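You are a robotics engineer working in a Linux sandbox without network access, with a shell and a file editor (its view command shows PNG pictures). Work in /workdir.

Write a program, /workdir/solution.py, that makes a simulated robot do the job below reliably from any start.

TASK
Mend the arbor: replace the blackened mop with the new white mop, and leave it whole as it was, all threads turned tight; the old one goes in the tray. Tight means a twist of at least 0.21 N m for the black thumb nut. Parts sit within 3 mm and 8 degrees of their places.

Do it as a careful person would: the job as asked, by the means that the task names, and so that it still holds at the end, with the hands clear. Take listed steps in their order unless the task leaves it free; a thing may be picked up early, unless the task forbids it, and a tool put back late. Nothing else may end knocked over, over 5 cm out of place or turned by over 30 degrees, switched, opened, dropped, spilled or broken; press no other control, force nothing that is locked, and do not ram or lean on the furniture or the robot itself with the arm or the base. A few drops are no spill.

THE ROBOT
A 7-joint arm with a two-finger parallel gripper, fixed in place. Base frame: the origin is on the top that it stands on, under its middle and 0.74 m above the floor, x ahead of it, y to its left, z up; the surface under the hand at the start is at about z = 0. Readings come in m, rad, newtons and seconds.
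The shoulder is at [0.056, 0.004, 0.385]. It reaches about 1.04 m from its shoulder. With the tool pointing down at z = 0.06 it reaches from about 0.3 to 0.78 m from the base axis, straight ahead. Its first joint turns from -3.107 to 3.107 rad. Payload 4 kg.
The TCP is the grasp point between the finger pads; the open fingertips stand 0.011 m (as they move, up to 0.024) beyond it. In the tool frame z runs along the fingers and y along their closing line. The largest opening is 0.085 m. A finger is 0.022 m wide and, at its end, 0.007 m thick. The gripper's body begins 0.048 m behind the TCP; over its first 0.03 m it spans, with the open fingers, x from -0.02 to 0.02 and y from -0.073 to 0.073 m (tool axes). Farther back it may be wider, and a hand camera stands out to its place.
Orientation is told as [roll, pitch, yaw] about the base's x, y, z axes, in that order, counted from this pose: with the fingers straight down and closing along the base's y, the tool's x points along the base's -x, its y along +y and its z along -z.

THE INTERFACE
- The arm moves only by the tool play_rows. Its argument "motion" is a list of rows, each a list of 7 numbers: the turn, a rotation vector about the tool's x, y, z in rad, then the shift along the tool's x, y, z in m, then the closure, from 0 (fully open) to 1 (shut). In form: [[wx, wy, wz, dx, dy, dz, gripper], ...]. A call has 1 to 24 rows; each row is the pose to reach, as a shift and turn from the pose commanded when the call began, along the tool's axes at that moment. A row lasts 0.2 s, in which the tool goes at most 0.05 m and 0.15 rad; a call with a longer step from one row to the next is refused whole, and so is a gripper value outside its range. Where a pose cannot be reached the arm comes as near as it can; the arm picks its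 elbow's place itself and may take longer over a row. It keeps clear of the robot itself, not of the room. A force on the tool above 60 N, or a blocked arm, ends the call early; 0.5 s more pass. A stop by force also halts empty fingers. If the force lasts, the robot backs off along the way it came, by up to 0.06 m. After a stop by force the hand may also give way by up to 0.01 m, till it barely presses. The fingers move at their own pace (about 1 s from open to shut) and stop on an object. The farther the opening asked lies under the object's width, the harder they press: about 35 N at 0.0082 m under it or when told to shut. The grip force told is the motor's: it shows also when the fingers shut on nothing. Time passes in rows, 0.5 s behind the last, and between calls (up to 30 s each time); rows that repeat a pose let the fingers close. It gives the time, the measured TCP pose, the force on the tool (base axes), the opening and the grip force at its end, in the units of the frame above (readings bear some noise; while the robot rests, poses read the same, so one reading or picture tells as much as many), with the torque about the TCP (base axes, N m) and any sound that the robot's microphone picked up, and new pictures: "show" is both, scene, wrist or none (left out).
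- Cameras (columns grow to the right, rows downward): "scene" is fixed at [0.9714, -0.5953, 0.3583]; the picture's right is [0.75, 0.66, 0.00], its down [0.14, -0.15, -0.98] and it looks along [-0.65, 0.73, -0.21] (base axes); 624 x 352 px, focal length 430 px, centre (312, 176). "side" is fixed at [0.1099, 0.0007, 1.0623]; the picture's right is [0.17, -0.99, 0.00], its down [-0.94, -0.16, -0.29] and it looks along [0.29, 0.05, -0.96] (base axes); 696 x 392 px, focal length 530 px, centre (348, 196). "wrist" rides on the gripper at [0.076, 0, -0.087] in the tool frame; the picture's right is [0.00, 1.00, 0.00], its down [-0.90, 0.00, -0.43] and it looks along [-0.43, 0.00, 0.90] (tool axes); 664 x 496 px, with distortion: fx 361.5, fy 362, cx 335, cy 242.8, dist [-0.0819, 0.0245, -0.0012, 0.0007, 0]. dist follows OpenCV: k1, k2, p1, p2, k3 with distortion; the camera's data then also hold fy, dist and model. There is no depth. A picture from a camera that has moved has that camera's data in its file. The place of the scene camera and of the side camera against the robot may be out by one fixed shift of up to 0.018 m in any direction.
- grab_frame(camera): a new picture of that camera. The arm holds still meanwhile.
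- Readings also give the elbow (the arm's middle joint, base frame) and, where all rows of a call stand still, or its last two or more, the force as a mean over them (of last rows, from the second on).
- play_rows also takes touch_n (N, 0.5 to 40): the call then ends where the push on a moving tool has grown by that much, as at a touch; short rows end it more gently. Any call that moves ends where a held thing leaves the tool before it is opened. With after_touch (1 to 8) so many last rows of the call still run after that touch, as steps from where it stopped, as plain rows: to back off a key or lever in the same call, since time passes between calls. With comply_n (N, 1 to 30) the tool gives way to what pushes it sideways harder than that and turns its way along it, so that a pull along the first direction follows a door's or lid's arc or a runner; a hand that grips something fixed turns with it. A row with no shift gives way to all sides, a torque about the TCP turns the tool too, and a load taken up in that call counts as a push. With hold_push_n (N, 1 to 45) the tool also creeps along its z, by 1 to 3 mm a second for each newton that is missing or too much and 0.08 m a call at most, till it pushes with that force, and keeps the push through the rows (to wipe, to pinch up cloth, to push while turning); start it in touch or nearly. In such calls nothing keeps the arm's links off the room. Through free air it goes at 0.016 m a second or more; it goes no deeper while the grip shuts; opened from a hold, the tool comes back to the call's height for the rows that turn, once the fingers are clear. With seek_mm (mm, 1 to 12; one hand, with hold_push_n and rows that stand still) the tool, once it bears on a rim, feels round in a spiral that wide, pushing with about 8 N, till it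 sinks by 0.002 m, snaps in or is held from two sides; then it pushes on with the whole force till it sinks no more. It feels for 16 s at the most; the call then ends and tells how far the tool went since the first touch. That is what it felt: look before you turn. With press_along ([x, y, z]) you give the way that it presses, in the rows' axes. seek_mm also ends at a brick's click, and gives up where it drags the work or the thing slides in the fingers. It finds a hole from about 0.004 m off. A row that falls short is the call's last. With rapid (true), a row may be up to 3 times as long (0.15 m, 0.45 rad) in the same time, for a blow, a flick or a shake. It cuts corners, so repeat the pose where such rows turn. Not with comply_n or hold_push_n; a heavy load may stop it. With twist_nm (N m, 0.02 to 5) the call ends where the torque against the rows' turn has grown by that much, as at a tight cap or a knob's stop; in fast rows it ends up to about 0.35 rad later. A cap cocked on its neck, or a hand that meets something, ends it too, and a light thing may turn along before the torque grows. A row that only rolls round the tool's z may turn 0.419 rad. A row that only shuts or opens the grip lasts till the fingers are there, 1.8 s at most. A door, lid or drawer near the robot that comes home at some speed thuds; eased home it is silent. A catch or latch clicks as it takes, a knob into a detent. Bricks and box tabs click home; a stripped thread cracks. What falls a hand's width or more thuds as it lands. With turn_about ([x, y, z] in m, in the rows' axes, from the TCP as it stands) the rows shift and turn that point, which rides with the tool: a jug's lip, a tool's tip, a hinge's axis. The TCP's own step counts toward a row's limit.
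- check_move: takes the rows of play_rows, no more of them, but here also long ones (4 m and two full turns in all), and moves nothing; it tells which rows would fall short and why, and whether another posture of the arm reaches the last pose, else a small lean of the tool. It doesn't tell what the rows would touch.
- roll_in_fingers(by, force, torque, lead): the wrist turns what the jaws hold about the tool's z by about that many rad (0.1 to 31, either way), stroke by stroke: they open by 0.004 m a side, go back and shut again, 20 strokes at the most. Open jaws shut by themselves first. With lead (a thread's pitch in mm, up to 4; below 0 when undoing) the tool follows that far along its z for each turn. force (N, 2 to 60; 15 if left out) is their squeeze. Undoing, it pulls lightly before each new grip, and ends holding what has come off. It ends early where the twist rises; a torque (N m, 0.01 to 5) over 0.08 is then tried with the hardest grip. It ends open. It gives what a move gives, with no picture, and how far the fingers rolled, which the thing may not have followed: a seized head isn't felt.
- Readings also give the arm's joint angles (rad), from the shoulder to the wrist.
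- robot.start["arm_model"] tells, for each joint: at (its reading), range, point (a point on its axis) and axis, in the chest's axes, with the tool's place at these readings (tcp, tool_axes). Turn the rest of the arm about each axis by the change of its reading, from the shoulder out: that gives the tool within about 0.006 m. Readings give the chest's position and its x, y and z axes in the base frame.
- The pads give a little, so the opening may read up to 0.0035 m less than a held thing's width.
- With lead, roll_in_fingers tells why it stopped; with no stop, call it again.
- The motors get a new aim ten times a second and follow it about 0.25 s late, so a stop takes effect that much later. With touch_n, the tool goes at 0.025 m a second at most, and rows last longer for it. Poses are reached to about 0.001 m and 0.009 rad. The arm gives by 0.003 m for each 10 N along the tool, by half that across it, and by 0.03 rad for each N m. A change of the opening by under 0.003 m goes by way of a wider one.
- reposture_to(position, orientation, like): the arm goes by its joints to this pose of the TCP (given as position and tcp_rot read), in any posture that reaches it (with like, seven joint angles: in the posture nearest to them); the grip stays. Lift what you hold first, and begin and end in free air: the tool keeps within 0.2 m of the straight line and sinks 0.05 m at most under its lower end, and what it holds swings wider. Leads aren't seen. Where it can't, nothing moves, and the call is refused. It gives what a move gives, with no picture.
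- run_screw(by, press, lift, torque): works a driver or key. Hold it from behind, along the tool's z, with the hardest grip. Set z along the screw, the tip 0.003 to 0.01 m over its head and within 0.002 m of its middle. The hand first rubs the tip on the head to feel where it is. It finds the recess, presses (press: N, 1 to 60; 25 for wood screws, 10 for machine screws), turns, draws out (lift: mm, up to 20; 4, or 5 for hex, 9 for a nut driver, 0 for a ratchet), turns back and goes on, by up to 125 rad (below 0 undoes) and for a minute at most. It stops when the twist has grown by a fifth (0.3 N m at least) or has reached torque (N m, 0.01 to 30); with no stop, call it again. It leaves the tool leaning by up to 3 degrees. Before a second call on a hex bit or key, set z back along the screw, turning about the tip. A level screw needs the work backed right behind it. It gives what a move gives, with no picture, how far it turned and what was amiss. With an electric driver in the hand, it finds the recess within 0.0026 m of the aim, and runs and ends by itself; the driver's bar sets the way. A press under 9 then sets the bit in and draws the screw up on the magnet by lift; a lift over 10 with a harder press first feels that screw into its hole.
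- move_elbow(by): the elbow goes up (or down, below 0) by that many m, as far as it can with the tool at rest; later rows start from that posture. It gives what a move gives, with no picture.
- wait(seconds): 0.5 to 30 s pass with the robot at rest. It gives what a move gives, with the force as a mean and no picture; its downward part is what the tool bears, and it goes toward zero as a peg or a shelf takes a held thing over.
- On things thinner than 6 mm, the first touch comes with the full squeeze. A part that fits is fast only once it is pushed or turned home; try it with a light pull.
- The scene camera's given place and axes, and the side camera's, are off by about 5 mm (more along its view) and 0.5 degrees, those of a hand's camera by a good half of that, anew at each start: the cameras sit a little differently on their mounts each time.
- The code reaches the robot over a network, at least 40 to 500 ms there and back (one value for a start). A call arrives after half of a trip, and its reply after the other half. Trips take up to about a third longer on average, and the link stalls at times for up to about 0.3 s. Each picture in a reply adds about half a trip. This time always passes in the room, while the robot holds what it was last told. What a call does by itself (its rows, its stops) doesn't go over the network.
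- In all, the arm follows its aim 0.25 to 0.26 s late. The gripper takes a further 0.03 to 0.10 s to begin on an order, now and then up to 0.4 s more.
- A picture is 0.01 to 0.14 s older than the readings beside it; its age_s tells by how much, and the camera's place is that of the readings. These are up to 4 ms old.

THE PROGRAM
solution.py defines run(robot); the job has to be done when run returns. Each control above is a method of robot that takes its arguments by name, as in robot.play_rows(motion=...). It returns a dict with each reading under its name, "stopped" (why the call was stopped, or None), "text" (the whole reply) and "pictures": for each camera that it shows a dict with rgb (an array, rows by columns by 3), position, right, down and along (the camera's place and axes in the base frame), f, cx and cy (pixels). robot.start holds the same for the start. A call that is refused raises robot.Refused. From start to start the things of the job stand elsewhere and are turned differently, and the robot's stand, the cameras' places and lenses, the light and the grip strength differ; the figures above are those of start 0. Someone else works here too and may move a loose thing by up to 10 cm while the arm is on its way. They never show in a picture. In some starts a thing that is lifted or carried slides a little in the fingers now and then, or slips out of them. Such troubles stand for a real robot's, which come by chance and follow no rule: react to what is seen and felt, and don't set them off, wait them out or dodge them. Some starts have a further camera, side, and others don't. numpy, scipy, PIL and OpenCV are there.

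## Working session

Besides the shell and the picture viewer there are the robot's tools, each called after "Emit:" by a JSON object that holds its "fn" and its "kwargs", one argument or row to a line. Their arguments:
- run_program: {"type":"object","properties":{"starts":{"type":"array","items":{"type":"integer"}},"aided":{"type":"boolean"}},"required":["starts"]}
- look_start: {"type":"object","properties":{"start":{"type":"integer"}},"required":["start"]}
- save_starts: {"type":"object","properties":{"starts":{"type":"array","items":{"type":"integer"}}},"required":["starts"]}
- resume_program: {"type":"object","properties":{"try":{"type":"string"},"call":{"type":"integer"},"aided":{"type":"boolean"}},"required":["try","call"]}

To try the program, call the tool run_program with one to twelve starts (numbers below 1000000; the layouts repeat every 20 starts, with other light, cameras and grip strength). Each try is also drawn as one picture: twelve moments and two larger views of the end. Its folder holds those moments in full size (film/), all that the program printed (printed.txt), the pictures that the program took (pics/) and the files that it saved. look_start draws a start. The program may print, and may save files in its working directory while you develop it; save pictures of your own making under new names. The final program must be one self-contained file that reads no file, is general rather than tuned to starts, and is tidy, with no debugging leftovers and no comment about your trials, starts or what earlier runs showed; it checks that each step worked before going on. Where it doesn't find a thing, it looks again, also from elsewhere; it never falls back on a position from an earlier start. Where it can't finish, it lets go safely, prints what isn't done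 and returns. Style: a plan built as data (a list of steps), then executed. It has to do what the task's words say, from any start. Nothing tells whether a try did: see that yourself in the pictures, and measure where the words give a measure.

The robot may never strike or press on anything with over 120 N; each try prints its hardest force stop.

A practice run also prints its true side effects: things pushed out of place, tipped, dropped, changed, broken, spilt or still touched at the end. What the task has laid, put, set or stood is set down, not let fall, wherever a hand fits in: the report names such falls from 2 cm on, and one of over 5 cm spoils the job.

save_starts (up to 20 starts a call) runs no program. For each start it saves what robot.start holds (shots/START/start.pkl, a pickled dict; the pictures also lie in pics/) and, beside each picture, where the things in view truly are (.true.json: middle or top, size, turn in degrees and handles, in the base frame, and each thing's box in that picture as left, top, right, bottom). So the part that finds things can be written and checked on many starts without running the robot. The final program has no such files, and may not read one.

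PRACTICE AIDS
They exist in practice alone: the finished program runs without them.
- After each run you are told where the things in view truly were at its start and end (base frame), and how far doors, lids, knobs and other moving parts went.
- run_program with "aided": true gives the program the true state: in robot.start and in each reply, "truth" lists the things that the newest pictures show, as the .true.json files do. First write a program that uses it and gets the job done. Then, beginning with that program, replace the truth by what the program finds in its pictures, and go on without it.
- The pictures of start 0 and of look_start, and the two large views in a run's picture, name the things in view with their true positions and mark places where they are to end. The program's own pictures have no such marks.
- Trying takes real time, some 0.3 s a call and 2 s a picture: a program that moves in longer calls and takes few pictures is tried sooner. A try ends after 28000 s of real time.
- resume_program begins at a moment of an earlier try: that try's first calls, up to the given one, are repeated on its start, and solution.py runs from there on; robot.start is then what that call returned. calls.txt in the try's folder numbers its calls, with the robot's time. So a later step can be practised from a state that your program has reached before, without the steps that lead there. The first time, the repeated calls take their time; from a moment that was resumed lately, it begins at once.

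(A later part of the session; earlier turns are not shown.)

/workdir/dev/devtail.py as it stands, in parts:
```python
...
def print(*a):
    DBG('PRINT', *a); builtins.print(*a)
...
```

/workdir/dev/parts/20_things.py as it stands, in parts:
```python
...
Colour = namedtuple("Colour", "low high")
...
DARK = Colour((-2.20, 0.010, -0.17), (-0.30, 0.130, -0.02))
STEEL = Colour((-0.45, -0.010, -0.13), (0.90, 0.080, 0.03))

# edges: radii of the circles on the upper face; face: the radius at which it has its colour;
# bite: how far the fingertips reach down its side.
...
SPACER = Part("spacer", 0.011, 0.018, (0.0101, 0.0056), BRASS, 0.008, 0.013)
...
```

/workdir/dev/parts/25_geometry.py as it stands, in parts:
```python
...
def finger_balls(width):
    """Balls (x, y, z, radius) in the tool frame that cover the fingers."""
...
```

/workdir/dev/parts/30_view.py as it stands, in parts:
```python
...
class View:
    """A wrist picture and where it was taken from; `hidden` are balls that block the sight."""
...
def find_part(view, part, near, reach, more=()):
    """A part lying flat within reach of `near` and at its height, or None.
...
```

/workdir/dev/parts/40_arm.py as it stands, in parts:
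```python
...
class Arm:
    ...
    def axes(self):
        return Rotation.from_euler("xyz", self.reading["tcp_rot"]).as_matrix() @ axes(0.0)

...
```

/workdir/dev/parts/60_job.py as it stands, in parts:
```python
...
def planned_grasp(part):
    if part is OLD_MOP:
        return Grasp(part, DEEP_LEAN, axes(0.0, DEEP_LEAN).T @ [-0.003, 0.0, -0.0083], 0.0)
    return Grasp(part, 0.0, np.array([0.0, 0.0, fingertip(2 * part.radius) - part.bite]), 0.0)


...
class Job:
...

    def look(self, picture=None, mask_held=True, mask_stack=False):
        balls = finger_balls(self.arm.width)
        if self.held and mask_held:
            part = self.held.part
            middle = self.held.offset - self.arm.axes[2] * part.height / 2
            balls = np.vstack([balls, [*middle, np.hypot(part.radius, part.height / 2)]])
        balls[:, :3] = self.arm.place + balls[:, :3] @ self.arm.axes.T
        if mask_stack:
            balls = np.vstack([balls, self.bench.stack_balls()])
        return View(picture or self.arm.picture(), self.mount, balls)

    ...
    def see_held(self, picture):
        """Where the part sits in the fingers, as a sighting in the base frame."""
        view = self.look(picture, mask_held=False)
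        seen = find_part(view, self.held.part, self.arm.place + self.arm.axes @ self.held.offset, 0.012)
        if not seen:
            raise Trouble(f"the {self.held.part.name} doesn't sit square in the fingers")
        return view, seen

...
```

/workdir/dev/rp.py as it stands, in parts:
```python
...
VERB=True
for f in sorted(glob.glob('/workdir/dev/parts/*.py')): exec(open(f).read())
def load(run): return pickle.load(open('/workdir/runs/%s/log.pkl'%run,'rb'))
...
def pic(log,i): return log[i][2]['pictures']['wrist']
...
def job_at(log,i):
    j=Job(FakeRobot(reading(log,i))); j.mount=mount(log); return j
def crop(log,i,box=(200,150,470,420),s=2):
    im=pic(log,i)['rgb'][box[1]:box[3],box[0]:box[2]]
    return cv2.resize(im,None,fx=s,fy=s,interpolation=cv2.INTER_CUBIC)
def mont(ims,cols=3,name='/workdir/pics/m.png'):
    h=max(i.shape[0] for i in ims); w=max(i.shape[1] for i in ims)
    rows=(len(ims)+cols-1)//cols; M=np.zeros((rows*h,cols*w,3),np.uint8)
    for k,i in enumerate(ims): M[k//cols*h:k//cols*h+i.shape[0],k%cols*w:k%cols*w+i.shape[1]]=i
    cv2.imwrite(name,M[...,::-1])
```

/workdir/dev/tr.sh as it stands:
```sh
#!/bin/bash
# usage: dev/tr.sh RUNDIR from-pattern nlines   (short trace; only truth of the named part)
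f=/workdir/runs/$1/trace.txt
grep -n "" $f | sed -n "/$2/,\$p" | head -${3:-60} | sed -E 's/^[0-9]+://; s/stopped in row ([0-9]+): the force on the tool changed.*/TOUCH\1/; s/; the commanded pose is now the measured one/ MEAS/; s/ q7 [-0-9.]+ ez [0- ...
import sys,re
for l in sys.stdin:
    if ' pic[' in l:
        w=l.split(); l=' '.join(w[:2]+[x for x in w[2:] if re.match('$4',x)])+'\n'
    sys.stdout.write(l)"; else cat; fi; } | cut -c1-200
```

```bash
cd /workdir && dev/tr.sh 016_start3 "STEP put the spacer back" 45 'braspa'; echo; dev/tr.sh 016_start6 "STEP put the spacer back" 45 'braspa'
```

```text
STEP put the spacer back
193 308.2 play n5 p[0.2136,0.4527,0.2116] y-2.02 F[0.0, -0.3, 0.2] M0.02 w0.0400  
194 309.4 play n3 p[0.2135,0.4493,0.0896] y-2.02 F[-0.2, -0.2, 0.6] M-0.04 w0.0400  
195 pic[255] braspa[0.227,0.478,0.009]/0
part spacer [0.2278,0.478,0.018] 0.828 1.000 0.072 0.727
196 310.8 play n3 p[0.2257,0.4764,0.0888] y-2.02 F[0.7, -0.3, 0.9] M0.01 w0.0400  
197 311.9 play{'touch_n': 8} n1 p[0.2267,0.4758,0.0764] y-2.02 F[-0.1, -0.5, 0.4] M0.04 w0.0400  
198 314.4 play{'touch_n': 8} n10 p[0.228,0.4775,0.0294] y-2.02 F[0.3, -0.2, 0.8] M-0.02 w0.0400  
199 315.6 play n1 p[0.2279,0.4776,0.0306] y-2.02 F[0.1, 0.1, 0.0] M-0.01 w0.0100  
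PRINT put the spacer back: the fingers didn't close on the spacer
200 316.7 wait{'seconds': 0.5} n0 p[0.2279,0.4776,0.0306] y-2.02 F[0.6, -0.4, 0.1] M0.03 w0.0100  
201 317.6 play n1 p[0.2279,0.4775,0.0305] y-2.02 F[0.2, 0.3, 0.6] M0.01 w0.0223  
202 323.0 play{'touch_n': 25} n24 p[0.2286,0.4783,0.1477] y-2.02 F[-0.8, -0.7, 0.4] M0.02 w0.0223  
203 326.2 play{'touch_n': 25} n13 p[0.2275,0.4773,0.2093] y-2.02 F[0.7, 0.2, 0.3] M-0.01 w0.0223  
204 328.2 play n7 p[0.3843,0.432,0.4195] y-2.29 F[-0.3, 0.2, -0.7] M-0.02 w0.0223  
205 pic[267] braspa[0.207,0.401,0.009]/0
206 331.9 play n15 p[0.3846,0.4333,0.4195] y1.99 F[0.4, 0.6, 0.2] M0.00 w0.0223  
207 pic[269] braspa[0.207,0.401,0.009]/0
208 337.4 play n24 p[0.3839,0.4344,0.4202] y-0.99 F[-0.1, -0.5, -0.5] M0.01 w0.0223  
209 339.0 play n5 p[0.3846,0.4331,0.4207] y-0.30 F[0.0, 0.5, 0.1] M-0.01 w0.0223  
210 pic[272] braspa[0.207,0.401,0.009]/0
shape 2 [0.4424,0.4988,0.] 0.000 0.579
shape 2 [0.0824,0.3068,0.] 0.698 0.666
part thumb nut [0.4122,0.3527,0.014] 0.677 1.000 0.066 0.945
part thumb nut [0.4122,0.3531,0.014] 0.672 1.000 0.041 0.906
part thumb nut [0.5255,0.3033,0.014] 0.698 0.993 -0.063 0.883
part flange [0.298,0.5288,0.01] 0.847 1.000 0.037 0.859
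part flange [0.2975,0.5295,0.01] 0.832 1.000 0.043 0.852
part flange [0.2979,0.5297,0.01] 0.857 1.000 0.039 0.969
part red mop [0.2679,0.613,0.014] 0.743 1.000 0.027 0.859
part red mop [0.2672,0.6138,0.014] 0.724 0.750 0.037 0.714
part red mop [0.2694,0.6117,0.014] 0.281 0.423 0.031 0.193
part spacer [0.2091,0.4004,0.018] 0.811 0.986 0.020 0.844
part spacer [0.2079,0.4008,0.018] 0.853 0.987 0.057 0.789
part blackened mop [0.0841,0.3059,0.016] 0.779 0.915 0.029 0.823
212 343.6 play n13 p[0.1951,0.3721,0.2104] y-2.06 F[1.1, -0.2, 0.3] M0.00 w0.0401  
213 344.7 play n3 p[0.194,0.375,0.0898] y-2.05 F[0.4, 0.4, 0.1] M0.00 w0.0401  
214 pic[290] braspa[0.207,0.401,0.009]/0
part spacer [0.2086,0.401,0.018] 0.814 1.000 0.076 0.734
215 346.1 play n3 p[0.2091,0.402,0.0891] y-2.05 F[-0.6, -0.1, 0.2] M-0.01 w0.0401  
216 347.2 play{'touch_n': 8} n1 p[0.2082,0.4021,0.078] y-2.05 F[-0.5, -0.4, 0.0] M0.01 w0.0401  
217 349.8 play{'touch_n': 8} n10 p[0.2083,0.4003,0.0291] y-2.05 F[0.3, -0.6, 0.1] M0.01 w0.0401  
218 351.1 play n1 p[0.2084,0.4001,0.0289] y-2.05 F[-0.4, 0.6, -0.2] M0.00 w0.0215  
219 pic[296] braspa[0.209,0.401,0.009]/0
PRINT put the spacer back: the spacer doesn't sit square in the fingers

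STEP put the spacer back
174 294.1 play n2 p[0.4385,0.0241,0.2805] y-3.09 F[0.3, 0.0, -0.1] M-0.02 w0.0396  
175 296.1 play n6 p[0.5648,-0.1446,0.2798] y2.89 F[-0.5, 1.6, -0.6] M-0.02 w0.0396  
176 297.7 play n5 p[0.5661,-0.1446,0.0904] y2.89 F[-0.1, -0.4, -0.3] M0.02 w0.0396  
177 pic[238] braspa[0.594,-0.15,0.009]/0
part spacer [0.5943,-0.1519,0.018] 0.839 1.000 0.043 0.781
178 299.0 play n3 p[0.594,-0.1516,0.0899] y2.89 F[0.5, 0.3, -0.4] M0.03 w0.0396  
179 300.1 play{'touch_n': 8} n1 p[0.5945,-0.1518,0.0781] y2.89 F[0.6, 0.0, 0.2] M0.02 w0.0396  
180 302.7 play{'touch_n': 8} n10 p[0.5937,-0.152,0.0292] y2.89 F[-1.2, 0.3, 0.3] M0.02 w0.0396  
181 304.1 play n1 p[0.5938,-0.152,0.0291] y2.89 F[-0.2, -0.2, 1.0] M-0.04 w0.0209  
182 pic[244] braspa[0.594,-0.152,0.009]/0
PRINT put the spacer back: the spacer doesn't sit square in the fingers
183 305.3 wait{'seconds': 0.5} n0 p[0.5937,-0.1521,0.0291] y2.89 F[0.5, 1.0, -0.1] M0.01 w0.0209  
184 307.5 play{'touch_n': 25} n24 p[0.5943,-0.1521,0.0611] y2.89 F[0.2, -0.7, 0.7] M0.00 w0.0096 stopped in row 8: the held thing left the tool MEAS 
PRINT put the spacer back: the arm stopped in row 8: the held thing left the tool MEAS
185 308.6 wait{'seconds': 0.5} n0 p[0.5942,-0.1521,0.0612] y2.89 F[0.1, -1.5, 0.4] M0.03 w0.0096  
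186 309.6 play n1 p[0.5944,-0.152,0.0622] y2.89 F[0.1, 0.8, -0.6] M0.00 w0.0219  
187 315.0 play{'touch_n': 25} n24 p[0.5944,-0.1521,0.1809] y2.89 F[0.6, -0.8, 0.6] M0.01 w0.0219  
188 316.8 play{'touch_n': 25} n6 p[0.5937,-0.1521,0.2107] y2.89 F[-0.5, -0.4, -0.3] M0.00 w0.0219  
189 317.6 repo n0 p[0.5938,-0.1521,0.2103] y2.89 F[-0.9, -0.3, -0.4] M-0.03 w0.0219  
190 320.6 play n8 p[0.4846,0.024,0.418] y-3.09 F[0.0, 0.1, -0.2] M0.04 w0.0219  
191 pic[255] braspa[0.595,-0.15,0.009]/0
192 324.3 play n15 p[0.4846,0.0244,0.4197] y1.19 F[-0.3, -0.2, -0.8] M0.02 w0.0219  
193 pic[257] braspa[0.595,-0.15,0.009]/0
194 330.6 play n24 p[0.4839,0.0252,0.4205] y-1.78 F[0.5, -0.3, -0.5] M0.01 w0.0219  
195 332.2 play n5 p[0.4842,0.025,0.4205] y-1.09 F[0.7, 0.3, 1.3] M0.02 w0.0219  
196 pic[260] braspa[0.595,-0.15,0.009]/0
shape 2 [0.484,0.0253,0.] 0.785 0.572
shape 2 [0.85,-0.1007,0.] 0.873 0.709
part thumb nut [0.5139,-0.1213,0.014] 0.748 1.000 0.010 0.891
part thumb nut [0.5139,-0.1204,0.014] 0.713 1.000 0.049 0.906
part thumb nut [0.5137,-0.121,0.014] 0.758 1.000 -0.002 0.812
part flange [0.4045,-0.102,0.01] 0.822 1.000 0.033 0.750
part flange [0.4048,-0.1008,0.01] 0.749 0.780 0.011 0.773
part flange [0.4045,-0.1015,0.01] 0.828 1.000 0.036 0.797
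part red mop [0.6323,0.0289,0.014] 0.561 0.616 0.044 0.646
part red mop [0.6333,0.0289,0.014] 0.667 1.000 0.025 0.938
part red mop [0.6328,0.0291,0.014] 0.699 1.000 0.030 0.906
part blackened mop [0.8573,-0.1056,0.016] 0.738 0.878 0.019 0.911
part blackened mop [0.8555,-0.1054,0.016] 0.672 0.885 -0.003 0.823
part spacer [0.5958,-0.1488,0.018] 0.802 0.667 -0.103 0.680
part spacer [0.5951,-0.151,0.018] 0.846 0.901 0.055 0.789
part spacer [0.5937,-0.1499,0.018] 0.785 0.976 -0.069 0.727
198 338.1 play n17 p[0.5665,-0.1436,0.2099] y2.89 F[0.3, 0.8, -0.7] M0.00 w0.0404  
199 339.3 play n3 p[0.5662,-0.1434,0.0902] y2.89 F[0.5, -0.1, -0.6] M0.03 w0.0408  
```

```bash
cd /workdir && cat > /tmp/a.py <<'EOF'
exec(open('/workdir/dev/rp.py').read())
ims=[]
for run,ii in (('016_start0',[243,250]),('016_start3',[296,320,344]),('016_start6',[244,313,340,366])):
    log=load(run)
    for i in ii:
        ims.append(crop(log,i,(235,230,435,400),2))
mont(ims,3)
EOF
python /tmp/a.py; dev/tr.sh 016_start6 "^.*205 pic" 45 'braspa' | grep -v "^part\|^shape"
```

```text
205 pic[286] braspa[0.595,-0.152,0.009]/0
PRINT put the spacer back: the spacer doesn't sit square in the fingers
206 346.9 wait{'seconds': 0.5} n0 p[0.5945,-0.1523,0.0299] y2.89 F[-0.7, 0.1, 1.6] M-0.01 w0.0208  
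207 352.3 play{'touch_n': 25} n24 p[0.5947,-0.1517,0.1463] y2.89 F[0.8, -0.5, -0.1] M0.01 w0.0208  
208 355.5 play{'touch_n': 25} n13 p[0.5951,-0.1516,0.2103] y2.89 F[0.4, 0.9, 0.2] M0.01 w0.0208  
209 357.9 play n8 p[0.4841,0.0264,0.4201] y-3.09 F[-0.5, 0.2, -0.2] M-0.02 w0.0208  
210 pic[292] braspa[0.484,0.026,0.397]/0
211 361.6 play n15 p[0.4839,0.0252,0.4203] y1.20 F[0.0, 0.6, -1.0] M0.01 w0.0208  
212 pic[294] braspa[0.484,0.025,0.397]/0
213 367.2 play n24 p[0.4837,0.0253,0.4197] y-1.78 F[-0.4, 0.6, -0.3] M0.01 w0.0208  
214 368.7 play n5 p[0.4839,0.0254,0.4202] y-1.09 F[-0.5, -0.2, -0.2] M0.01 w0.0208  
215 pic[297] braspa[0.484,0.025,0.397]/0
217 373.9 play n15 p[0.4386,0.0238,0.2093] y-3.09 F[-0.4, 0.4, -0.5] M-0.02 w0.0208  
218 pic[313] braspa[0.438,0.024,0.186]/0
PRINT put the spacer back: the spacer doesn't sit square in the fingers
219 375.2 wait{'seconds': 0.5} n0 p[0.4391,0.0235,0.2103] y-3.09 F[0.2, 1.1, 0.1] M-0.02 w0.0208  
220 377.0 play n6 p[0.4839,0.0248,0.4208] y-3.09 F[0.0, 0.1, -0.6] M-0.02 w0.0208  
221 pic[319] braspa[0.484,0.025,0.398]/0
222 380.8 play n15 p[0.4836,0.0258,0.4196] y1.20 F[-0.2, -0.3, -0.7] M-0.02 w0.0208  
223 pic[321] braspa[0.484,0.026,0.396]/0
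224 386.4 play n24 p[0.484,0.0257,0.4197] y-1.78 F[-0.2, 0.2, -0.1] M-0.01 w0.0208  
225 387.9 play n5 p[0.4841,0.0256,0.4203] y-1.09 F[0.6, 0.5, -0.6] M-0.02 w0.0208  
226 pic[324] braspa[0.484,0.026,0.397]/0
```

View /workdir/pics/m.png

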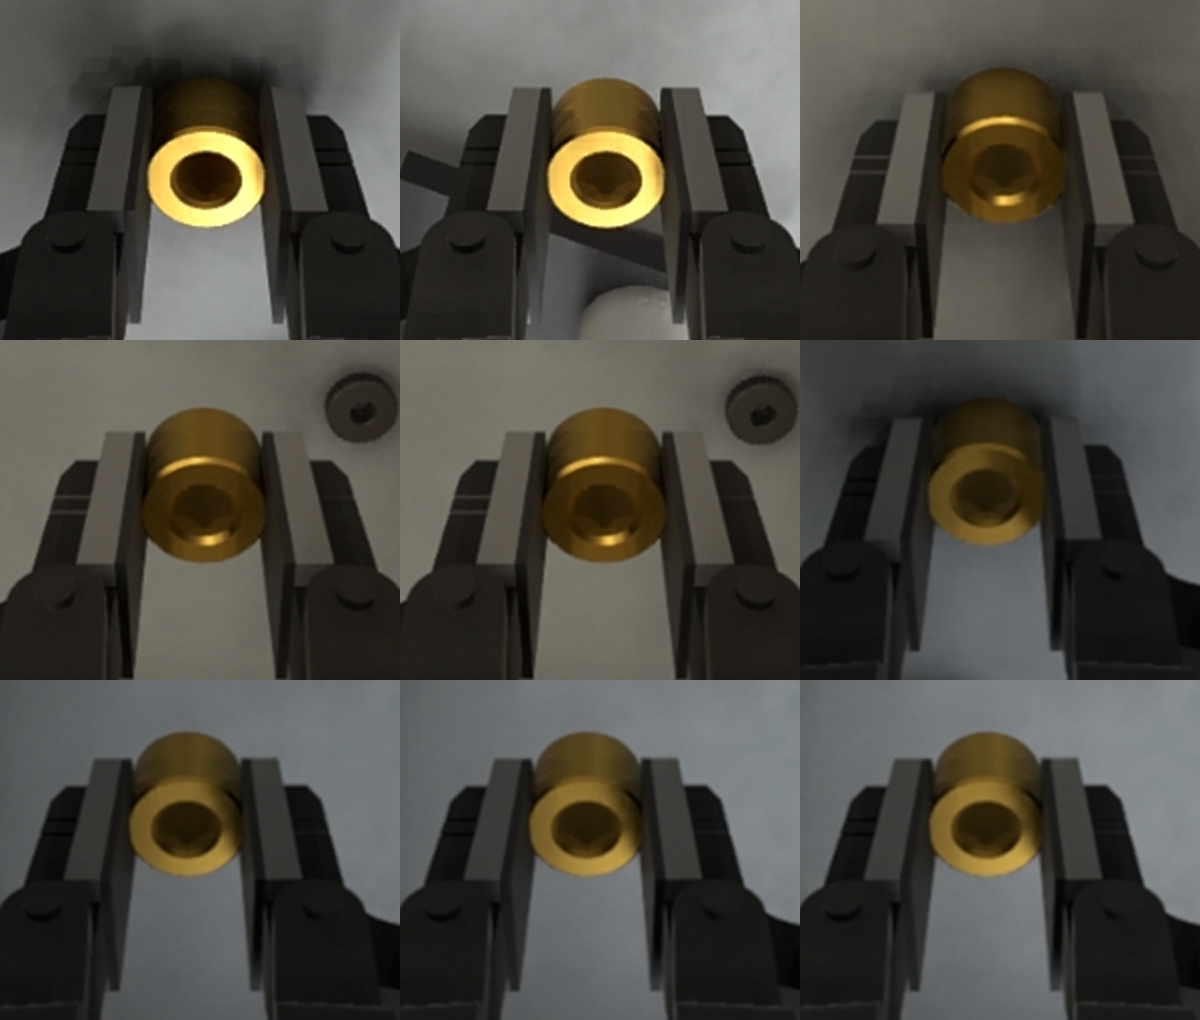

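```bash
cd /workdir && cat > /tmp/a.py <<'EOF'
exec(open('/workdir/dev/rp.py').read())
log=load('016_start0')
for i,e in enumerate(log):
    if e[0]!='dbg' and 'position' in e[2] and (i<12 or 240<i<262):
        print(i,e[0],e[2]['time'],e[2]['position'],e[2]['tcp_rot'],e[2]['joint angles'],e[2]['elbow'])
print(log[251][2]['text'][:600])
print([ (j['range']) for j in log[0][2]['arm_model']['joints']] if 'joints' in log[0][2]['arm_model'] else log[0][2]['arm_model'])
EOF
python /tmp/a.py
```

```text
0 start 0.0 [0.4453, -0.0522, 0.4478] [0.0, -0.002, 0.0] [-2.4, -0.695, -1.377, 1.494, -0.695, 1.752, -2.213] [0.2549, 0.1941, 0.7015]
3 reposture_to 8.3 [0.3962, 0.1718, 0.4198] [0.002, 0.0, -2.731] [0.082, 0.202, -0.476, 1.613, 0.096, 1.351, -0.161] [0.1446, 0.001, 0.798]
5 play_rows 12.1 [0.3974, 0.1713, 0.4199] [-0.002, 0.0, 1.55] [0.302, 0.178, -0.199, 1.62, 0.037, 1.344, -2.098] [0.1327, 0.0182, 0.8012]
7 play_rows 17.6 [0.3966, 0.1715, 0.4201] [0.002, 0.0, -1.422] [-0.061, 0.227, -0.661, 1.609, 0.143, 1.354, 1.1] [0.1495, -0.0132, 0.7941]
8 play_rows 19.2 [0.3963, 0.1721, 0.4194] [-0.003, 0.0, -0.731] [-0.14, 0.251, -0.78, 1.604, 0.18, 1.365, 1.751] [0.1593, -0.0215, 0.7929]
241 play_rows 290.1 [0.6092, 0.1791, 0.0284] [0.002, 0.0, -2.854] [0.66, 1.187, 0.679, 1.358, 2.3, -0.894, -2.608] [0.3733, 0.2361, 0.5394]
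242 play_rows 291.7 [0.6092, 0.1791, 0.0287] [0.002, 0.0, -2.854] [0.66, 1.187, 0.679, 1.358, 2.3, -0.894, -2.608] [0.3733, 0.2361, 0.5394]
245 wait 292.9 [0.6092, 0.1791, 0.0287] [0.002, 0.0, -2.854] [0.66, 1.187, 0.679, 1.358, 2.3, -0.894, -2.608] [0.3733, 0.2361, 0.5394]
246 play_rows 298.4 [0.6084, 0.1788, 0.1464] [0.002, 0.0, -2.854] [0.702, 1.0, 0.771, 1.354, 2.414, -1.077, -2.672] [0.3363, 0.2254, 0.6093]
247 play_rows 301.8 [0.6092, 0.1795, 0.2098] [0.002, 0.0, -2.854] [0.719, 0.922, 0.827, 1.299, 2.464, -1.204, -2.71] [0.3194, 0.2169, 0.637]
248 play_rows 303.9 [0.3922, 0.1807, 0.4149] [-0.002, 0.0, -2.716] [1.531, 0.508, 1.599, 1.665, 2.63, -1.503, -2.604] [0.0787, 0.2095, 0.75]
249 move_elbow 306.2 [0.3926, 0.1809, 0.4152] [-0.002, 0.0, -2.716] [1.182, 0.211, 0.853, 1.656, 2.976, -1.349, -3.018] [0.1018, 0.084, 0.7931]
251 play_rows 308.8 [0.3922, 0.1785, 0.4188] [-0.004, 0.002, 2.545] [1.307, 1.056, 2.19, 1.656, 2.213, -2.049, -3.06] [0.1719, 0.3523, 0.5861]
253 wait 309.9 [0.3921, 0.1784, 0.4189] [-0.004, 0.002, 2.545] [1.309, 1.054, 2.19, 1.656, 2.215, -2.049, -3.06] [0.1695, 0.3513, 0.5875]
254 reposture_to 310.7 [0.3921, 0.1784, 0.4188] [-0.004, 0.002, 2.545] [1.309, 1.054, 2.19, 1.656, 2.215, -2.049, -3.06] [0.1695, 0.3513, 0.5875]
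255 play_rows 312.8 [0.3917, 0.1804, 0.4203] [0.0, -0.002, -2.714] [1.471, 0.771, 1.895, 1.651, 2.409, -1.737, -2.321] [0.104, 0.2933, 0.681]
256 move_elbow 315.9 [0.3917, 0.1805, 0.4202] [-0.002, -0.002, -2.712] [1.068, 0.188, 0.7, 1.642, 3.016, -1.358, -3.063] [0.1069, 0.0707, 0.7956]
258 play_rows 318.7 [0.3913, 0.1793, 0.4185] [0.0, 0.003, 2.545] [1.311, 1.059, 2.196, 1.656, 2.213, -2.053, -3.06] [0.1691, 0.3519, 0.5848]
260 wait 319.8 [0.3913, 0.1793, 0.4183] [0.0, 0.002, 2.547] [1.311, 1.059, 2.194, 1.656, 2.215, -2.051, -3.06] [0.1691, 0.3519, 0.5848]
261 reposture_to 320.6 [0.3905, 0.1787, 0.4179] [0.0, 0.002, 2.547] [1.312, 1.059, 2.196, 1.66, 2.217, -2.051, -3.056] [0.17, 0.3512, 0.5884]
time: 308.8
position: [0.3922, 0.1785, 0.4188]
tcp_rot: [-0.004, 0.002, 2.545]
wrist_force: [0.4, -0.5, 0.6]
moment: [0.04, 0.02, 0.01]
width: 0.0208
grip_force: 34.4
joint angles: [1.307, 1.056, 2.19, 1.656, 2.213, -2.049, -3.06]
elbow: [0.1719, 0.3523, 0.5861]
out of reach, approached as far as the arm can: row 9 (row 9: joint 6, 7 at its end (1 is at the shoulder); short by 0.002 m and 0.175 rad)
joints allow a turn about the tool's z of: [0.0, -6.283]
chest position: [0.0002, 0.0001, 0.3847]
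chest axes: [[1.0, 0.0, 0.0], [0.0, 1.0, 0.0], [0.0, 0.0, 1.0]]
{'at': [-2.3993, -0.69482, -1.37689, 1.49365, -0.69412, 1.75231, -2.21238], 'range': [[-3.05433, 3.05433], [-2.19911, 2.19911], [-3.05433, 3.05433], [0.03491, 2.53073], [-3.05433, 3.05433], [-2.04204, 2.04204], [-3.05433, 3.05433]], 'point': [[0.06, 0.0, -0.1283], [0.0564, 0.004, 0.0], [0.1513, 0.0997, 0.1616], [0.2549, 0.1931, 0.3192], [0.3821, 0.0314, 0.3532], [0.4446, -0.0519, 0.3725], [0.4451, -0.052, 0.205]], 'axis': [[0.0, 0.0, 1.0], [0.676, -0.7369, 0.0], [-0.4718, -0.4328, -0.7681], [0.6857, 0.3676, -0.6283], [-0.589, 0.7874, -0.1822], [0.8006, 0.5991, 0.001], [-0.0018, 0.0008, 1.0]], 'slides': [False, False, False, False, False, False, False], 'tcp': [0.4453, -0.0521, 0.063], 'tool_axes': [[-1.0, -0.0009, -0.0018], [-0.0009, 1.0, -0.0008], [0.0018, -0.0008, -1.0]]}
```

```bash
cd /workdir && cat > /tmp/a.py <<'EOF'
exec(open('/workdir/dev/rp.py').read())
for run in ('016_start0','016_start3','016_start6'):
  log=load(run); on=False
  for i,e in enumerate(log):
    if e[0]=='dbg' and e[1][0]=='STEP': on='blackened' in e[1][1]
    if on and e[0]!='dbg' and 'position' in e[2]:
        print(i,e[0][:4],e[2]['time'],e[2]['position'],e[2]['tcp_rot'],np.round(e[2]['joint angles'],1).tolist(),e[2]['elbow'])
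  print()
EOF
python /tmp/a.py
```

```text
182 play 223.8 [0.5824, 0.1682, 0.2778] [0.0, 0.0, -2.854] [0.0, 0.7, -0.6, 1.3, 0.4, 1.2, -0.3] [0.3435, -0.0036, 0.6955]
183 play 225.6 [0.3479, 0.1887, 0.2789] [0.002, 0.007, 2.971] [0.1, 0.3, -0.6, 2.0, 0.2, 0.9, -1.0] [0.1806, 0.0085, 0.7866]
184 play 227.3 [0.3489, 0.1873, 0.2106] [0.002, -0.002, 2.971] [0.2, 0.4, -0.5, 2.1, 0.3, 0.7, -1.1] [0.2382, 0.026, 0.7647]
187 play 229.7 [0.3892, 0.1794, 0.2102] [-0.005, 0.599, 2.965] [1.1, 0.4, 0.2, 2.4, 1.6, 0.4, -2.6] [0.1465, 0.1508, 0.7678]
188 play 232.2 [0.3902, 0.181, 0.1632] [-0.003, 0.599, 2.964] [1.0, 0.6, 0.1, 2.5, 2.0, 0.5, -3.0] [0.1918, 0.1971, 0.7327]
189 play 234.9 [0.3906, 0.1798, 0.1116] [-0.005, 0.599, 2.964] [0.6, 0.9, -0.5, 2.5, 2.0, 1.0, -3.1] [0.3398, 0.1635, 0.6555]
190 play 236.1 [0.3906, 0.1798, 0.1116] [-0.005, 0.599, 2.964] [0.6, 0.9, -0.5, 2.5, 2.0, 1.0, -3.1] [0.3398, 0.1635, 0.6555]
191 play 240.7 [0.3896, 0.1812, 0.2099] [-0.005, 0.599, 2.964] [0.5, 0.5, -0.6, 2.4, 1.6, 0.8, -2.6] [0.2409, 0.0864, 0.7527]
193 play 243.1 [0.4925, 0.0245, 0.2108] [-0.002, 0.598, -3.098] [-0.3, 0.5, -0.5, 2.4, 2.5, 0.4, -2.5] [0.2399, -0.0627, 0.7623]
196 play 246.1 [0.6102, 0.0277, 0.2112] [-0.002, 0.598, -3.098] [-0.1, 0.6, -0.2, 2.1, 2.4, 0.1, -2.3] [0.2846, -0.0221, 0.7391]
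197 play 247.8 [0.6109, 0.0266, 0.0634] [-0.002, 0.598, -3.098] [-0.3, 1.0, -0.4, 2.1, 2.7, 0.6, -2.5] [0.4013, -0.0974, 0.6087]
198 play 250.2 [0.6121, 0.0257, 0.0287] [-0.003, 0.597, -3.098] [-0.3, 1.1, -0.4, 2.0, 2.7, 0.6, -2.5] [0.424, -0.1066, 0.5736]
200 play 251.3 [0.6116, 0.0258, 0.0286] [-0.003, 0.597, -3.098] [-0.3, 1.1, -0.4, 2.0, 2.7, 0.6, -2.5] [0.424, -0.1066, 0.5736]
201 play 253.1 [0.6107, 0.0255, 0.0909] [-0.003, 0.597, -3.098] [-0.3, 0.9, -0.4, 2.1, 2.6, 0.5, -2.4] [0.3836, -0.0925, 0.6373]
202 play 254.4 [0.6117, 0.0248, 0.214] [-0.003, 0.598, -3.098] [-0.1, 0.6, -0.2, 2.1, 2.3, 0.1, -2.3] [0.2816, -0.0268, 0.7402]
203 play 255.7 [0.4961, 0.0221, 0.211] [-0.002, 0.6, -3.098] [-0.3, 0.5, -0.5, 2.4, 2.5, 0.4, -2.5] [0.2406, -0.0722, 0.758]

181 play 235.6 [0.2144, 0.4549, 0.2083] [0.0, 0.003, -2.012] [0.8, 0.8, -0.7, 1.7, 0.6, 1.0, -0.6] [0.2621, 0.1993, 0.6947]
182 play 237.9 [0.4094, 0.4651, 0.2117] [-0.002, 0.0, -2.297] [0.6, 0.9, -0.6, 1.2, 0.5, 1.2, -0.4] [0.3353, 0.1849, 0.6472]
185 play 240.6 [0.4393, 0.4968, 0.2101] [-0.002, 0.6, -2.293] [0.9, 0.7, -0.1, 1.8, 1.1, 0.1, -1.2] [0.2306, 0.1984, 0.7153]
186 play 243.8 [0.4422, 0.4972, 0.1641] [-0.002, 0.6, -2.293] [1.1, 0.8, 0.3, 1.8, 1.1, -0.1, -1.3] [0.1914, 0.2651, 0.6842]
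187 play 246.6 [0.44, 0.4961, 0.1123] [0.0, 0.599, -2.295] [1.2, 0.9, 0.5, 1.9, 0.9, -0.3, -1.2] [0.1729, 0.318, 0.6389]
188 play 248.1 [0.4395, 0.4966, 0.1125] [-0.002, 0.599, -2.295] [1.2, 0.9, 0.5, 1.9, 0.9, -0.3, -1.2] [0.1709, 0.3181, 0.6382]
189 play 252.7 [0.4405, 0.4958, 0.21] [0.0, 0.599, -2.295] [0.9, 0.7, -0.1, 1.8, 1.2, 0.1, -1.2] [0.2345, 0.1981, 0.7136]
198 play 257.5 [-0.0347, 0.2917, 0.2107] [0.0, 0.602, -3.044] [1.8, 0.7, -0.8, 2.0, 0.9, 1.3, -3.0] [-0.0059, 0.2686, 0.7035]
201 play 259.7 [0.084, 0.3046, 0.2111] [0.0, 0.6, -3.044] [1.6, 0.6, -0.6, 2.2, 1.0, 1.1, -2.9] [0.0641, 0.2338, 0.7341]
202 play 261.6 [0.085, 0.3056, 0.0613] [-0.002, 0.602, -3.044] [2.2, 1.0, 0.2, 2.3, 1.1, 0.4, -3.1] [-0.1466, 0.2757, 0.624]
203 play 264.0 [0.0828, 0.3066, 0.0298] [-0.002, 0.6, -3.044] [2.4, 1.1, 0.4, 2.2, 0.9, 0.2, -2.9] [-0.2024, 0.2674, 0.579]
205 play 265.1 [0.084, 0.306, 0.0297] [-0.002, 0.6, -3.044] [2.4, 1.1, 0.4, 2.2, 0.9, 0.2, -2.9] [-0.2012, 0.2685, 0.5779]
206 play 266.9 [0.0837, 0.3065, 0.0906] [-0.002, 0.6, -3.044] [2.4, 0.9, 0.4, 2.3, 0.7, 0.3, -2.7] [-0.1721, 0.2358, 0.6448]
207 play 269.3 [0.0855, 0.3058, 0.2099] [-0.001, 0.595, -3.044] [2.6, 0.6, 0.8, 2.3, 0.3, 0.6, -2.1] [-0.1412, 0.1286, 0.7325]
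208 play 270.5 [-0.0348, 0.2958, 0.2105] [-0.002, 0.604, -3.042] [2.8, 0.7, 0.7, 2.1, 0.2, 0.9, -2.2] [-0.1816, 0.0908, 0.7151]

181 play 229.6 [0.5646, -0.1427, 0.2806] [-0.002, 0.002, 2.898] [-0.6, 0.7, -0.7, 1.4, 0.4, 1.2, -0.3] [0.2736, -0.1677, 0.7069]
182 play 231.4 [0.44, 0.0355, 0.2808] [0.002, 0.004, 2.897] [-0.5, 0.4, -0.7, 1.9, 0.4, 1.0, -0.7] [0.2106, -0.0819, 0.7692]
183 play 232.3 [0.4396, 0.0358, 0.2096] [0.0, -0.002, 2.897] [-0.4, 0.6, -0.7, 2.0, 0.5, 0.8, -0.8] [0.2597, -0.0877, 0.7448]
186 play 235.6 [0.4813, 0.0259, 0.2102] [0.002, 0.599, 2.896] [0.8, 0.5, 0.7, 2.4, 0.2, -0.2, -0.7] [0.2051, 0.1386, 0.7581]
187 play 238.0 [0.4815, 0.0258, 0.1623] [0.002, 0.599, 2.896] [0.7, 0.7, 0.6, 2.5, 0.1, -0.4, -0.7] [0.2627, 0.1686, 0.7125]
188 play 240.8 [0.4806, 0.0255, 0.1106] [0.004, 0.599, 2.896] [0.7, 0.9, 0.6, 2.5, 0.1, -0.6, -0.8] [0.3172, 0.1963, 0.6551]
189 play 242.2 [0.4816, 0.0271, 0.1112] [-0.002, 0.601, 2.896] [0.7, 0.9, 0.6, 2.5, 0.1, -0.6, -0.8] [0.3163, 0.1954, 0.6563]
190 play 246.8 [0.4809, 0.0253, 0.2104] [0.002, 0.598, 2.896] [0.8, 0.5, 0.7, 2.5, 0.1, -0.2, -0.6] [0.2051, 0.1366, 0.7556]
192 play 249.7 [0.7288, -0.0907, 0.2091] [-0.002, 0.6, 3.011] [-0.2, 0.8, -0.2, 1.6, 0.5, 0.2, -0.5] [0.3404, -0.0683, 0.6909]
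195 play 252.7 [0.8529, -0.1065, 0.2113] [-0.002, 0.6, 3.011] [-0.3, 1.0, -0.3, 1.1, 0.5, 0.5, -0.3] [0.3996, -0.1071, 0.6097]
196 play 254.5 [0.8531, -0.1064, 0.0641] [0.0, 0.602, 3.01] [-0.2, 1.2, -0.2, 1.1, 0.6, 0.3, -0.4] [0.4443, -0.0931, 0.5273]
197 play 257.0 [0.8532, -0.1058, 0.0287] [-0.002, 0.6, 3.011] [-0.2, 1.3, -0.2, 1.1, 0.6, 0.2, -0.4] [0.4578, -0.0871, 0.5016]
199 play 258.2 [0.8532, -0.1058, 0.0285] [-0.002, 0.6, 3.018] [-0.2, 1.3, -0.2, 1.1, 0.6, 0.2, -0.4] [0.4518, -0.0912, 0.5004]
200 play 260.0 [0.8526, -0.1067, 0.0891] [-0.002, 0.599, 3.019] [-0.2, 1.2, -0.2, 1.1, 0.6, 0.3, -0.4] [0.4342, -0.0972, 0.5444]
201 play 261.9 [0.8521, -0.1063, 0.2075] [-0.002, 0.6, 3.02] [-0.3, 1.0, -0.3, 1.1, 0.5, 0.5, -0.3] [0.399, -0.1049, 0.6083]
202 play 263.9 [0.7362, -0.0919, 0.2085] [-0.002, 0.6, 3.02] [-0.2, 0.8, -0.2, 1.6, 0.5, 0.2, -0.4] [0.3446, -0.0785, 0.69]
```

```bash
cd /workdir && python - <<'EOF'
import re
def sub(f,a,b,n=1):
    p='dev/parts/'+f; s=open(p).read(); assert s.count(a)>=1,(f,a); assert n!=1 or s.count(a)==1,(f,a,s.count(a)); open(p,'w').write(s.replace(a,b))
open('dev/ed.py','w').write('''def sub(f,a,b,n=1):
    p='/workdir/dev/parts/'+f; s=open(p).read(); assert s.count(a)>=1,(f,a); assert n!=1 or s.count(a)==1,(f,a,s.count(a)); open(p,'w').write(s.replace(a,b))
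''')
sub('20_things.py','STEEL = Colour((-0.45, -0.010, -0.13), (0.90, 0.080, 0.03))\n','STEEL = Colour((-0.45, -0.010, -0.13), (0.90, 0.080, 0.03))\nANY_COLOUR = Colour((-9, -9, -9), (9, 9, 9))\n')
sub('60_job.py','''    def look(self, picture=None, mask_held=True, mask_stack=False):
        balls = finger_balls(self.arm.width)
        if self.held and mask_held:''','''    def look(self, picture=None, mask_stack=False):
        balls = finger_balls(self.arm.width)
        if self.held:''')
sub('60_job.py','''        view = self.look(picture, mask_held=False)
        seen = find_part(view, self.held.part, self.arm.place + self.arm.axes @ self.held.offset, 0.012)
''','''        view, part = View(picture, self.mount, []), self.held.part._replace(colour=ANY_COLOUR)
        seen = find_part(view, part, self.arm.place + self.arm.axes @ self.held.offset, 0.012)
''')
EOF
cat > /tmp/a.py <<'EOF'
exec(open('/workdir/dev/rp.py').read())
for run,ii in (('016_start0',[243,250,257,264]),('016_start3',[296,320,344,368,391]),('016_start6',[244,286,292,313,340,366])):
    log=load(run)
    for i in ii:
        j=job_at(log,i); j.held=planned_grasp(SPACER)
        VERB=False
        try:
            v,s=j.see_held(pic(log,i))
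            tr=[t['centre'] for t in log[i][2]['truth'] if 'spacer' in t['name'] and abs(t['centre'][2]-.078)>.002]
            print(run,i,np.round(j.arm.axes.T@(s.place-j.arm.place)*1e3,2),round(s.scale,4),round(s.quality,2),np.round(j.arm.axes.T@(np.array(tr[0])-j.arm.place)*1e3,1) if tr else '')
        except Trouble as t: print(run,i,t)
EOF
python /tmp/a.py; python - <<'EOF'
import pickle
log=pickle.load(open('/workdir/runs/016_start6/log.pkl','rb'))
print(log[313][2]['truth'][-3:]); print([k for k in log[313][2]], [k for k in log[313][2]['pictures']['wrist']])
EOF
```

```text
016_start0 243 [-0.86  0.08 11.12] 0.0487 0.9 [-2.4  0.4 19.7]
016_start0 250 [-0.77  0.08 11.12] 0.0543 0.89 [-1.8  0.2 19.2]
016_start0 257 [-0.8   0.29 11.12] 0.0549 0.89 [-1.7 -0.2 20.2]
016_start0 264 [-1.06  0.16 11.12] 0.0528 0.9 [-2.6  0.  20. ]
016_start3 296 [ 0.19  0.86 11.12] 0.0326 0.62 [ 1.1  0.1 19.9]
016_start3 320 [ 0.27  0.79 11.12] 0.0307 0.55 [ 0.8  0.  20.1]
016_start3 344 [-0.31  0.64 11.12] 0.0365 0.58 [ 0.5 -0.1 19. ]
016_start3 368 [ 0.42  0.64 11.12] 0.028 0.57 [-0.1 -0.2 19.9]
016_start3 391 [ 0.05  0.77 11.12] 0.0296 0.56 [ 0.1 -0.6 19.8]
016_start6 244 [ 0.92  1.79 11.12] 0.0225 0.63 [ 0.2 -0.  20.1]
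016_start6 286 [ 1.55  1.54 11.13] 0.0185 0.67 [ 0.4 -0.4 20.9]
016_start6 292 [ 2.37  1.85 11.11] 0.0039 0.74 [-0.1  0.4 23.1]
016_start6 313 [ 2.    1.8  11.12] -0.0057 0.84 [-0.6 -0.2 23.3]
016_start6 340 [ 2.15  1.78 11.12] -0.0001 0.83 [ 0.2  0.3 22.7]
016_start6 366 [ 2.66  1.97 11.12] -0.0055 0.84 [-0.5  0.2 23.9]
[{'name': 'blackened mop', 'centre': [0.855, -0.106, 0.012], 'size': [0.056, 0.056, 0.016], 'yaw': 47.0, 'tilt': 0, 'foot_top_z': [0.004, 0.02]}, {'name': 'scrap', 'top': [0.852, -0.105, 0.004], 'size': [0.104, 0.104], 'yaw': -40.0}, {'name': 'arbor leaflet', 'centre': [0.385, 0.231, 0.133], 'size': [0.42, 0.193, 0.265], 'yaw': 0.0, 'tilt': 0, 'foot_top_z': [0.0, 0.265]}]
['stopped', 'text', 'taken', 'truth', 'pictures'] ['position', 'right', 'down', 'along', 'f', 'cx', 'cy', 'fy', 'dist', 'model', 'age_s', 'rgb']
```

```bash
cd /workdir && grep -v " pic\[" runs/016_start6/trace.txt | sed -n '1,62p' | cut -c1-150; grep "^mount\|^hold" runs/016_start*/trace.txt
```

```text
STEP find the things
shape 3 [0.4697,0.0133,0.] 0.785 0.480
1 9.2 repo n0 p[0.4693,0.0127,0.4197] y-3.11 q7 -0.1 ez 0.79 F[0.1, 0.2, 0.4] M-0.01 w0.0853  
3 12.9 play n15 p[0.4699,0.0134,0.42] y1.17 q7 -2.0 ez 0.79 F[0.3, -0.5, 1.3] M0.01 w0.0853  
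5 18.4 play n24 p[0.4701,0.0137,0.4202] y-1.80 q7 1.2 ez 0.79 F[0.7, 0.2, -0.7] M0.02 w0.0853  
6 20.1 play n5 p[0.4694,0.0132,0.4197] y-1.11 q7 1.8 ez 0.79 F[-0.1, 0.1, -0.3] M-0.01 w0.0853  
shape 2 [0.4857,0.0253,0.] 0.785 0.523
shape 2 [0.8477,-0.1067,0.] 0.873 0.943
part white mop [0.4694,0.1509,0.016] 0.337 0.485 0.002 0.203
part white mop [0.4695,0.1409,0.016] 0.355 0.533 0.007 0.224
part white mop [0.4607,0.1511,0.016] 0.341 0.562 -0.032 0.177
part white mop [0.3428,0.1913,0.016] 0.494 0.831 -0.004 0.464
part white mop [0.6542,-0.072,0.016] 0.751 1.000 0.021 0.771
part white mop [0.6463,-0.064,0.016] 0.741 1.000 0.016 0.781
shape 4 [0.3797,0.2133,0.] 0.087 0.588
8 26.2 play n6 p[0.515,-0.0078,0.2097] y-0.84 q7 1.9 ez 0.72 F[0.4, -0.6, 0.4] M0.00 w0.0853  
part thumb nut [0.4808,0.0264,0.159] 0.782 1.000 -0.001 0.708
10 30.4 play n17 p[0.4366,0.0246,0.2098] y-3.09 q7 -0.0 ez 0.77 F[0.2, -0.2, 0.4] M0.00 w0.0853  
part thumb nut [0.4864,0.0292,0.159] 0.800 1.000 -0.002 0.786
12 34.7 play n17 p[0.5126,0.0655,0.2104] y0.94 q7 -1.9 ez 0.72 F[1.1, -0.7, 0.5] M0.01 w0.0853  
part thumb nut [0.4848,0.0227,0.159] 0.768 1.000 -0.002 0.714
part thumb nut [0.4878,0.029,0.159] 0.714 1.000 0.006 0.771
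part thumb nut [0.4849,0.0204,0.159] 0.667 1.000 0.037 0.661
part thumb nut [0.479,0.0276,0.159] 0.721 1.000 -0.008 0.828
part thumb nut [0.4809,0.0264,0.159] 0.784 1.000 0.006 0.708
part thumb nut [0.4864,0.0292,0.159] 0.796 1.000 -0.003 0.750
part thumb nut [0.4849,0.0227,0.159] 0.761 1.000 -0.003 0.714
part white mop [0.6545,-0.0718,0.016] 0.630 1.000 0.023 0.786
part white mop [0.6466,-0.0637,0.016] 0.605 1.000 0.021 0.786
part white mop [0.6468,-0.0651,0.016] 0.685 1.000 0.002 0.870
part white mop [0.6531,-0.0691,0.016] 0.723 1.000 0.011 0.885
part thumb nut [0.4844,0.0259,0.159] 0.723 1.000 0.029 0.786
part thumb nut [0.484,0.026,0.159] 0.649 1.000 0.055 0.750
part thumb nut [0.484,0.0257,0.159] 0.727 1.000 0.006 0.792
part thumb nut [0.4846,0.0258,0.159] 0.782 1.000 -0.002 0.885
part thumb nut [0.4842,0.0266,0.159] 0.765 1.000 0.045 0.745
part thumb nut [0.4844,0.0263,0.159] 0.745 1.000 0.034 0.719
part white mop [0.6547,-0.0676,0.016] 0.617 1.000 0.032 0.776
part white mop [0.6546,-0.0677,0.016] 0.597 1.000 0.033 0.786
part white mop [0.6556,-0.0677,0.016] 0.666 1.000 0.031 0.844
part white mop [0.6558,-0.0671,0.016] 0.690 1.000 0.031 0.885
mount [2.49,2.45,-5.07,-6.96,2.31,0.76] [6, 4] [0.583,0.8583,0.]
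STEP unscrew the nut
14 37.0 play n1 p[0.5114,0.0591,0.2095] y0.94 q7 -1.9 ez 0.72 F[-0.4, 0.2, 0.1] M0.01 w0.0492  
part thumb nut [0.4843,0.0266,0.159] 0.715 1.000 0.026 0.714
16 38.6 play n4 p[0.4843,0.0262,0.2096] y0.94 q7 -1.8 ez 0.73 F[-0.2, 0.4, 1.3] M0.01 w0.0492  
17 40.8 play{'touch_n': 8} n8 p[0.4843,0.0265,0.172] y0.94 q7 -1.8 ez 0.72 F[-0.2, 0.1, -0.7] M0.03 w0.0492  
18 42.0 play n1 p[0.4838,0.0269,0.172] y0.94 q7 -1.8 ez 0.72 F[-1.7, 1.7, 0.1] M0.05 w0.0305  
19 45.7 play{'twist_nm': 0.7} n11 p[0.4844,0.0287,0.1732] y-1.29 q7 1.0 ez 0.67 F[-0.3, 4.0, -1.5] M0.00 w0.0305  
20 47.1 play n1 p[0.4845,0.0286,0.1733] y-1.28 q7 1.0 ez 0.67 F[0.1, 0.9, -0.6] M0.00 w0.0424  
21 50.8 play n11 p[0.4848,0.0274,0.1738] y0.93 q7 -1.5 ez 0.68 F[-0.4, -0.4, -0.2] M0.00 w0.0424  
22 52.0 play n1 p[0.4841,0.0271,0.1731] y0.93 q7 -1.5 ez 0.68 F[-1.7, 1.2, 0.8] M0.00 w0.0306  
23 55.6 play{'twist_nm': 0.7} n11 p[0.4844,0.0283,0.1743] y-1.29 q7 1.0 ez 0.68 F[-2.1, 4.0, -0.6] M-0.01 w0.0303  
24 57.0 play n1 p[0.4845,0.0283,0.1743] y-1.28 q7 1.0 ez 0.68 F[-0.8, 0.6, 0.3] M0.00 w0.0425  
25 60.8 play n11 p[0.4845,0.0267,0.174] y0.94 q7 -1.4 ez 0.65 F[-0.7, 0.0, 0.5] M-0.01 w0.0425  
26 62.0 play n1 p[0.4841,0.0271,0.1742] y0.94 q7 -1.4 ez 0.65 F[-1.6, 1.4, 0.8] M-0.02 w0.0312  
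27 65.6 play{'twist_nm': 0.7} n11 p[0.4845,0.0285,0.1751] y-1.29 q7 1.0 ez 0.67 F[-1.2, 4.4, -0.2] M0.01 w0.0307  
28 67.0 play n1 p[0.4845,0.0284,0.1751] y-1.28 q7 1.0 ez 0.67 F[0.5, 0.7, -0.3] M-0.01 w0.0423  
29 70.8 play n11 p[0.4839,0.0267,0.1752] y0.93 q7 -1.5 ez 0.67 F[-0.6, 0.4, 0.5] M-0.01 w0.0423  
30 72.0 play n1 p[0.4839,0.0265,0.1751] y0.93 q7 -1.5 ez 0.68 F[0.3, 0.3, 0.2] M-0.04 w0.0311  
31 75.6 play{'twist_nm': 0.7} n11 p[0.4842,0.029,0.1761] y-1.29 q7 1.0 ez 0.68 F[-0.1, 3.6, 0.6] M-0.05 w0.0311  
32 77.2 play n1 p[0.4842,0.029,0.1761] y-1.28 q7 1.0 ez 0.68 F[0.6, 0.6, 0.3] M-0.02 w0.0418  
runs/016_start0/trace.txt:mount [-0.81,2.13,-4.87,1.57,-1.19,-0.94] [6, 5] [1.38,0.79,0.]
runs/016_start0/trace.txt:hold [0.05,-0.56,9.9] [0.32,0.26,9.84]
runs/016_start3/trace.txt:mount [-0.91,1.98,-1.73,-1.22,2.51,0.29] [6, 4] [0.6029,0.4065,0.]
runs/016_start3/trace.txt:hold [1.57,-0.43,9.9] [1.3,0.97,9.]
runs/016_start6/trace.txt:mount [2.49,2.45,-5.07,-6.96,2.31,0.76] [6, 4] [0.583,0.8583,0.]
runs/016_start6/trace.txt:hold [-0.51,1.41,9.9] [-0.98,1.5,8.69]
```

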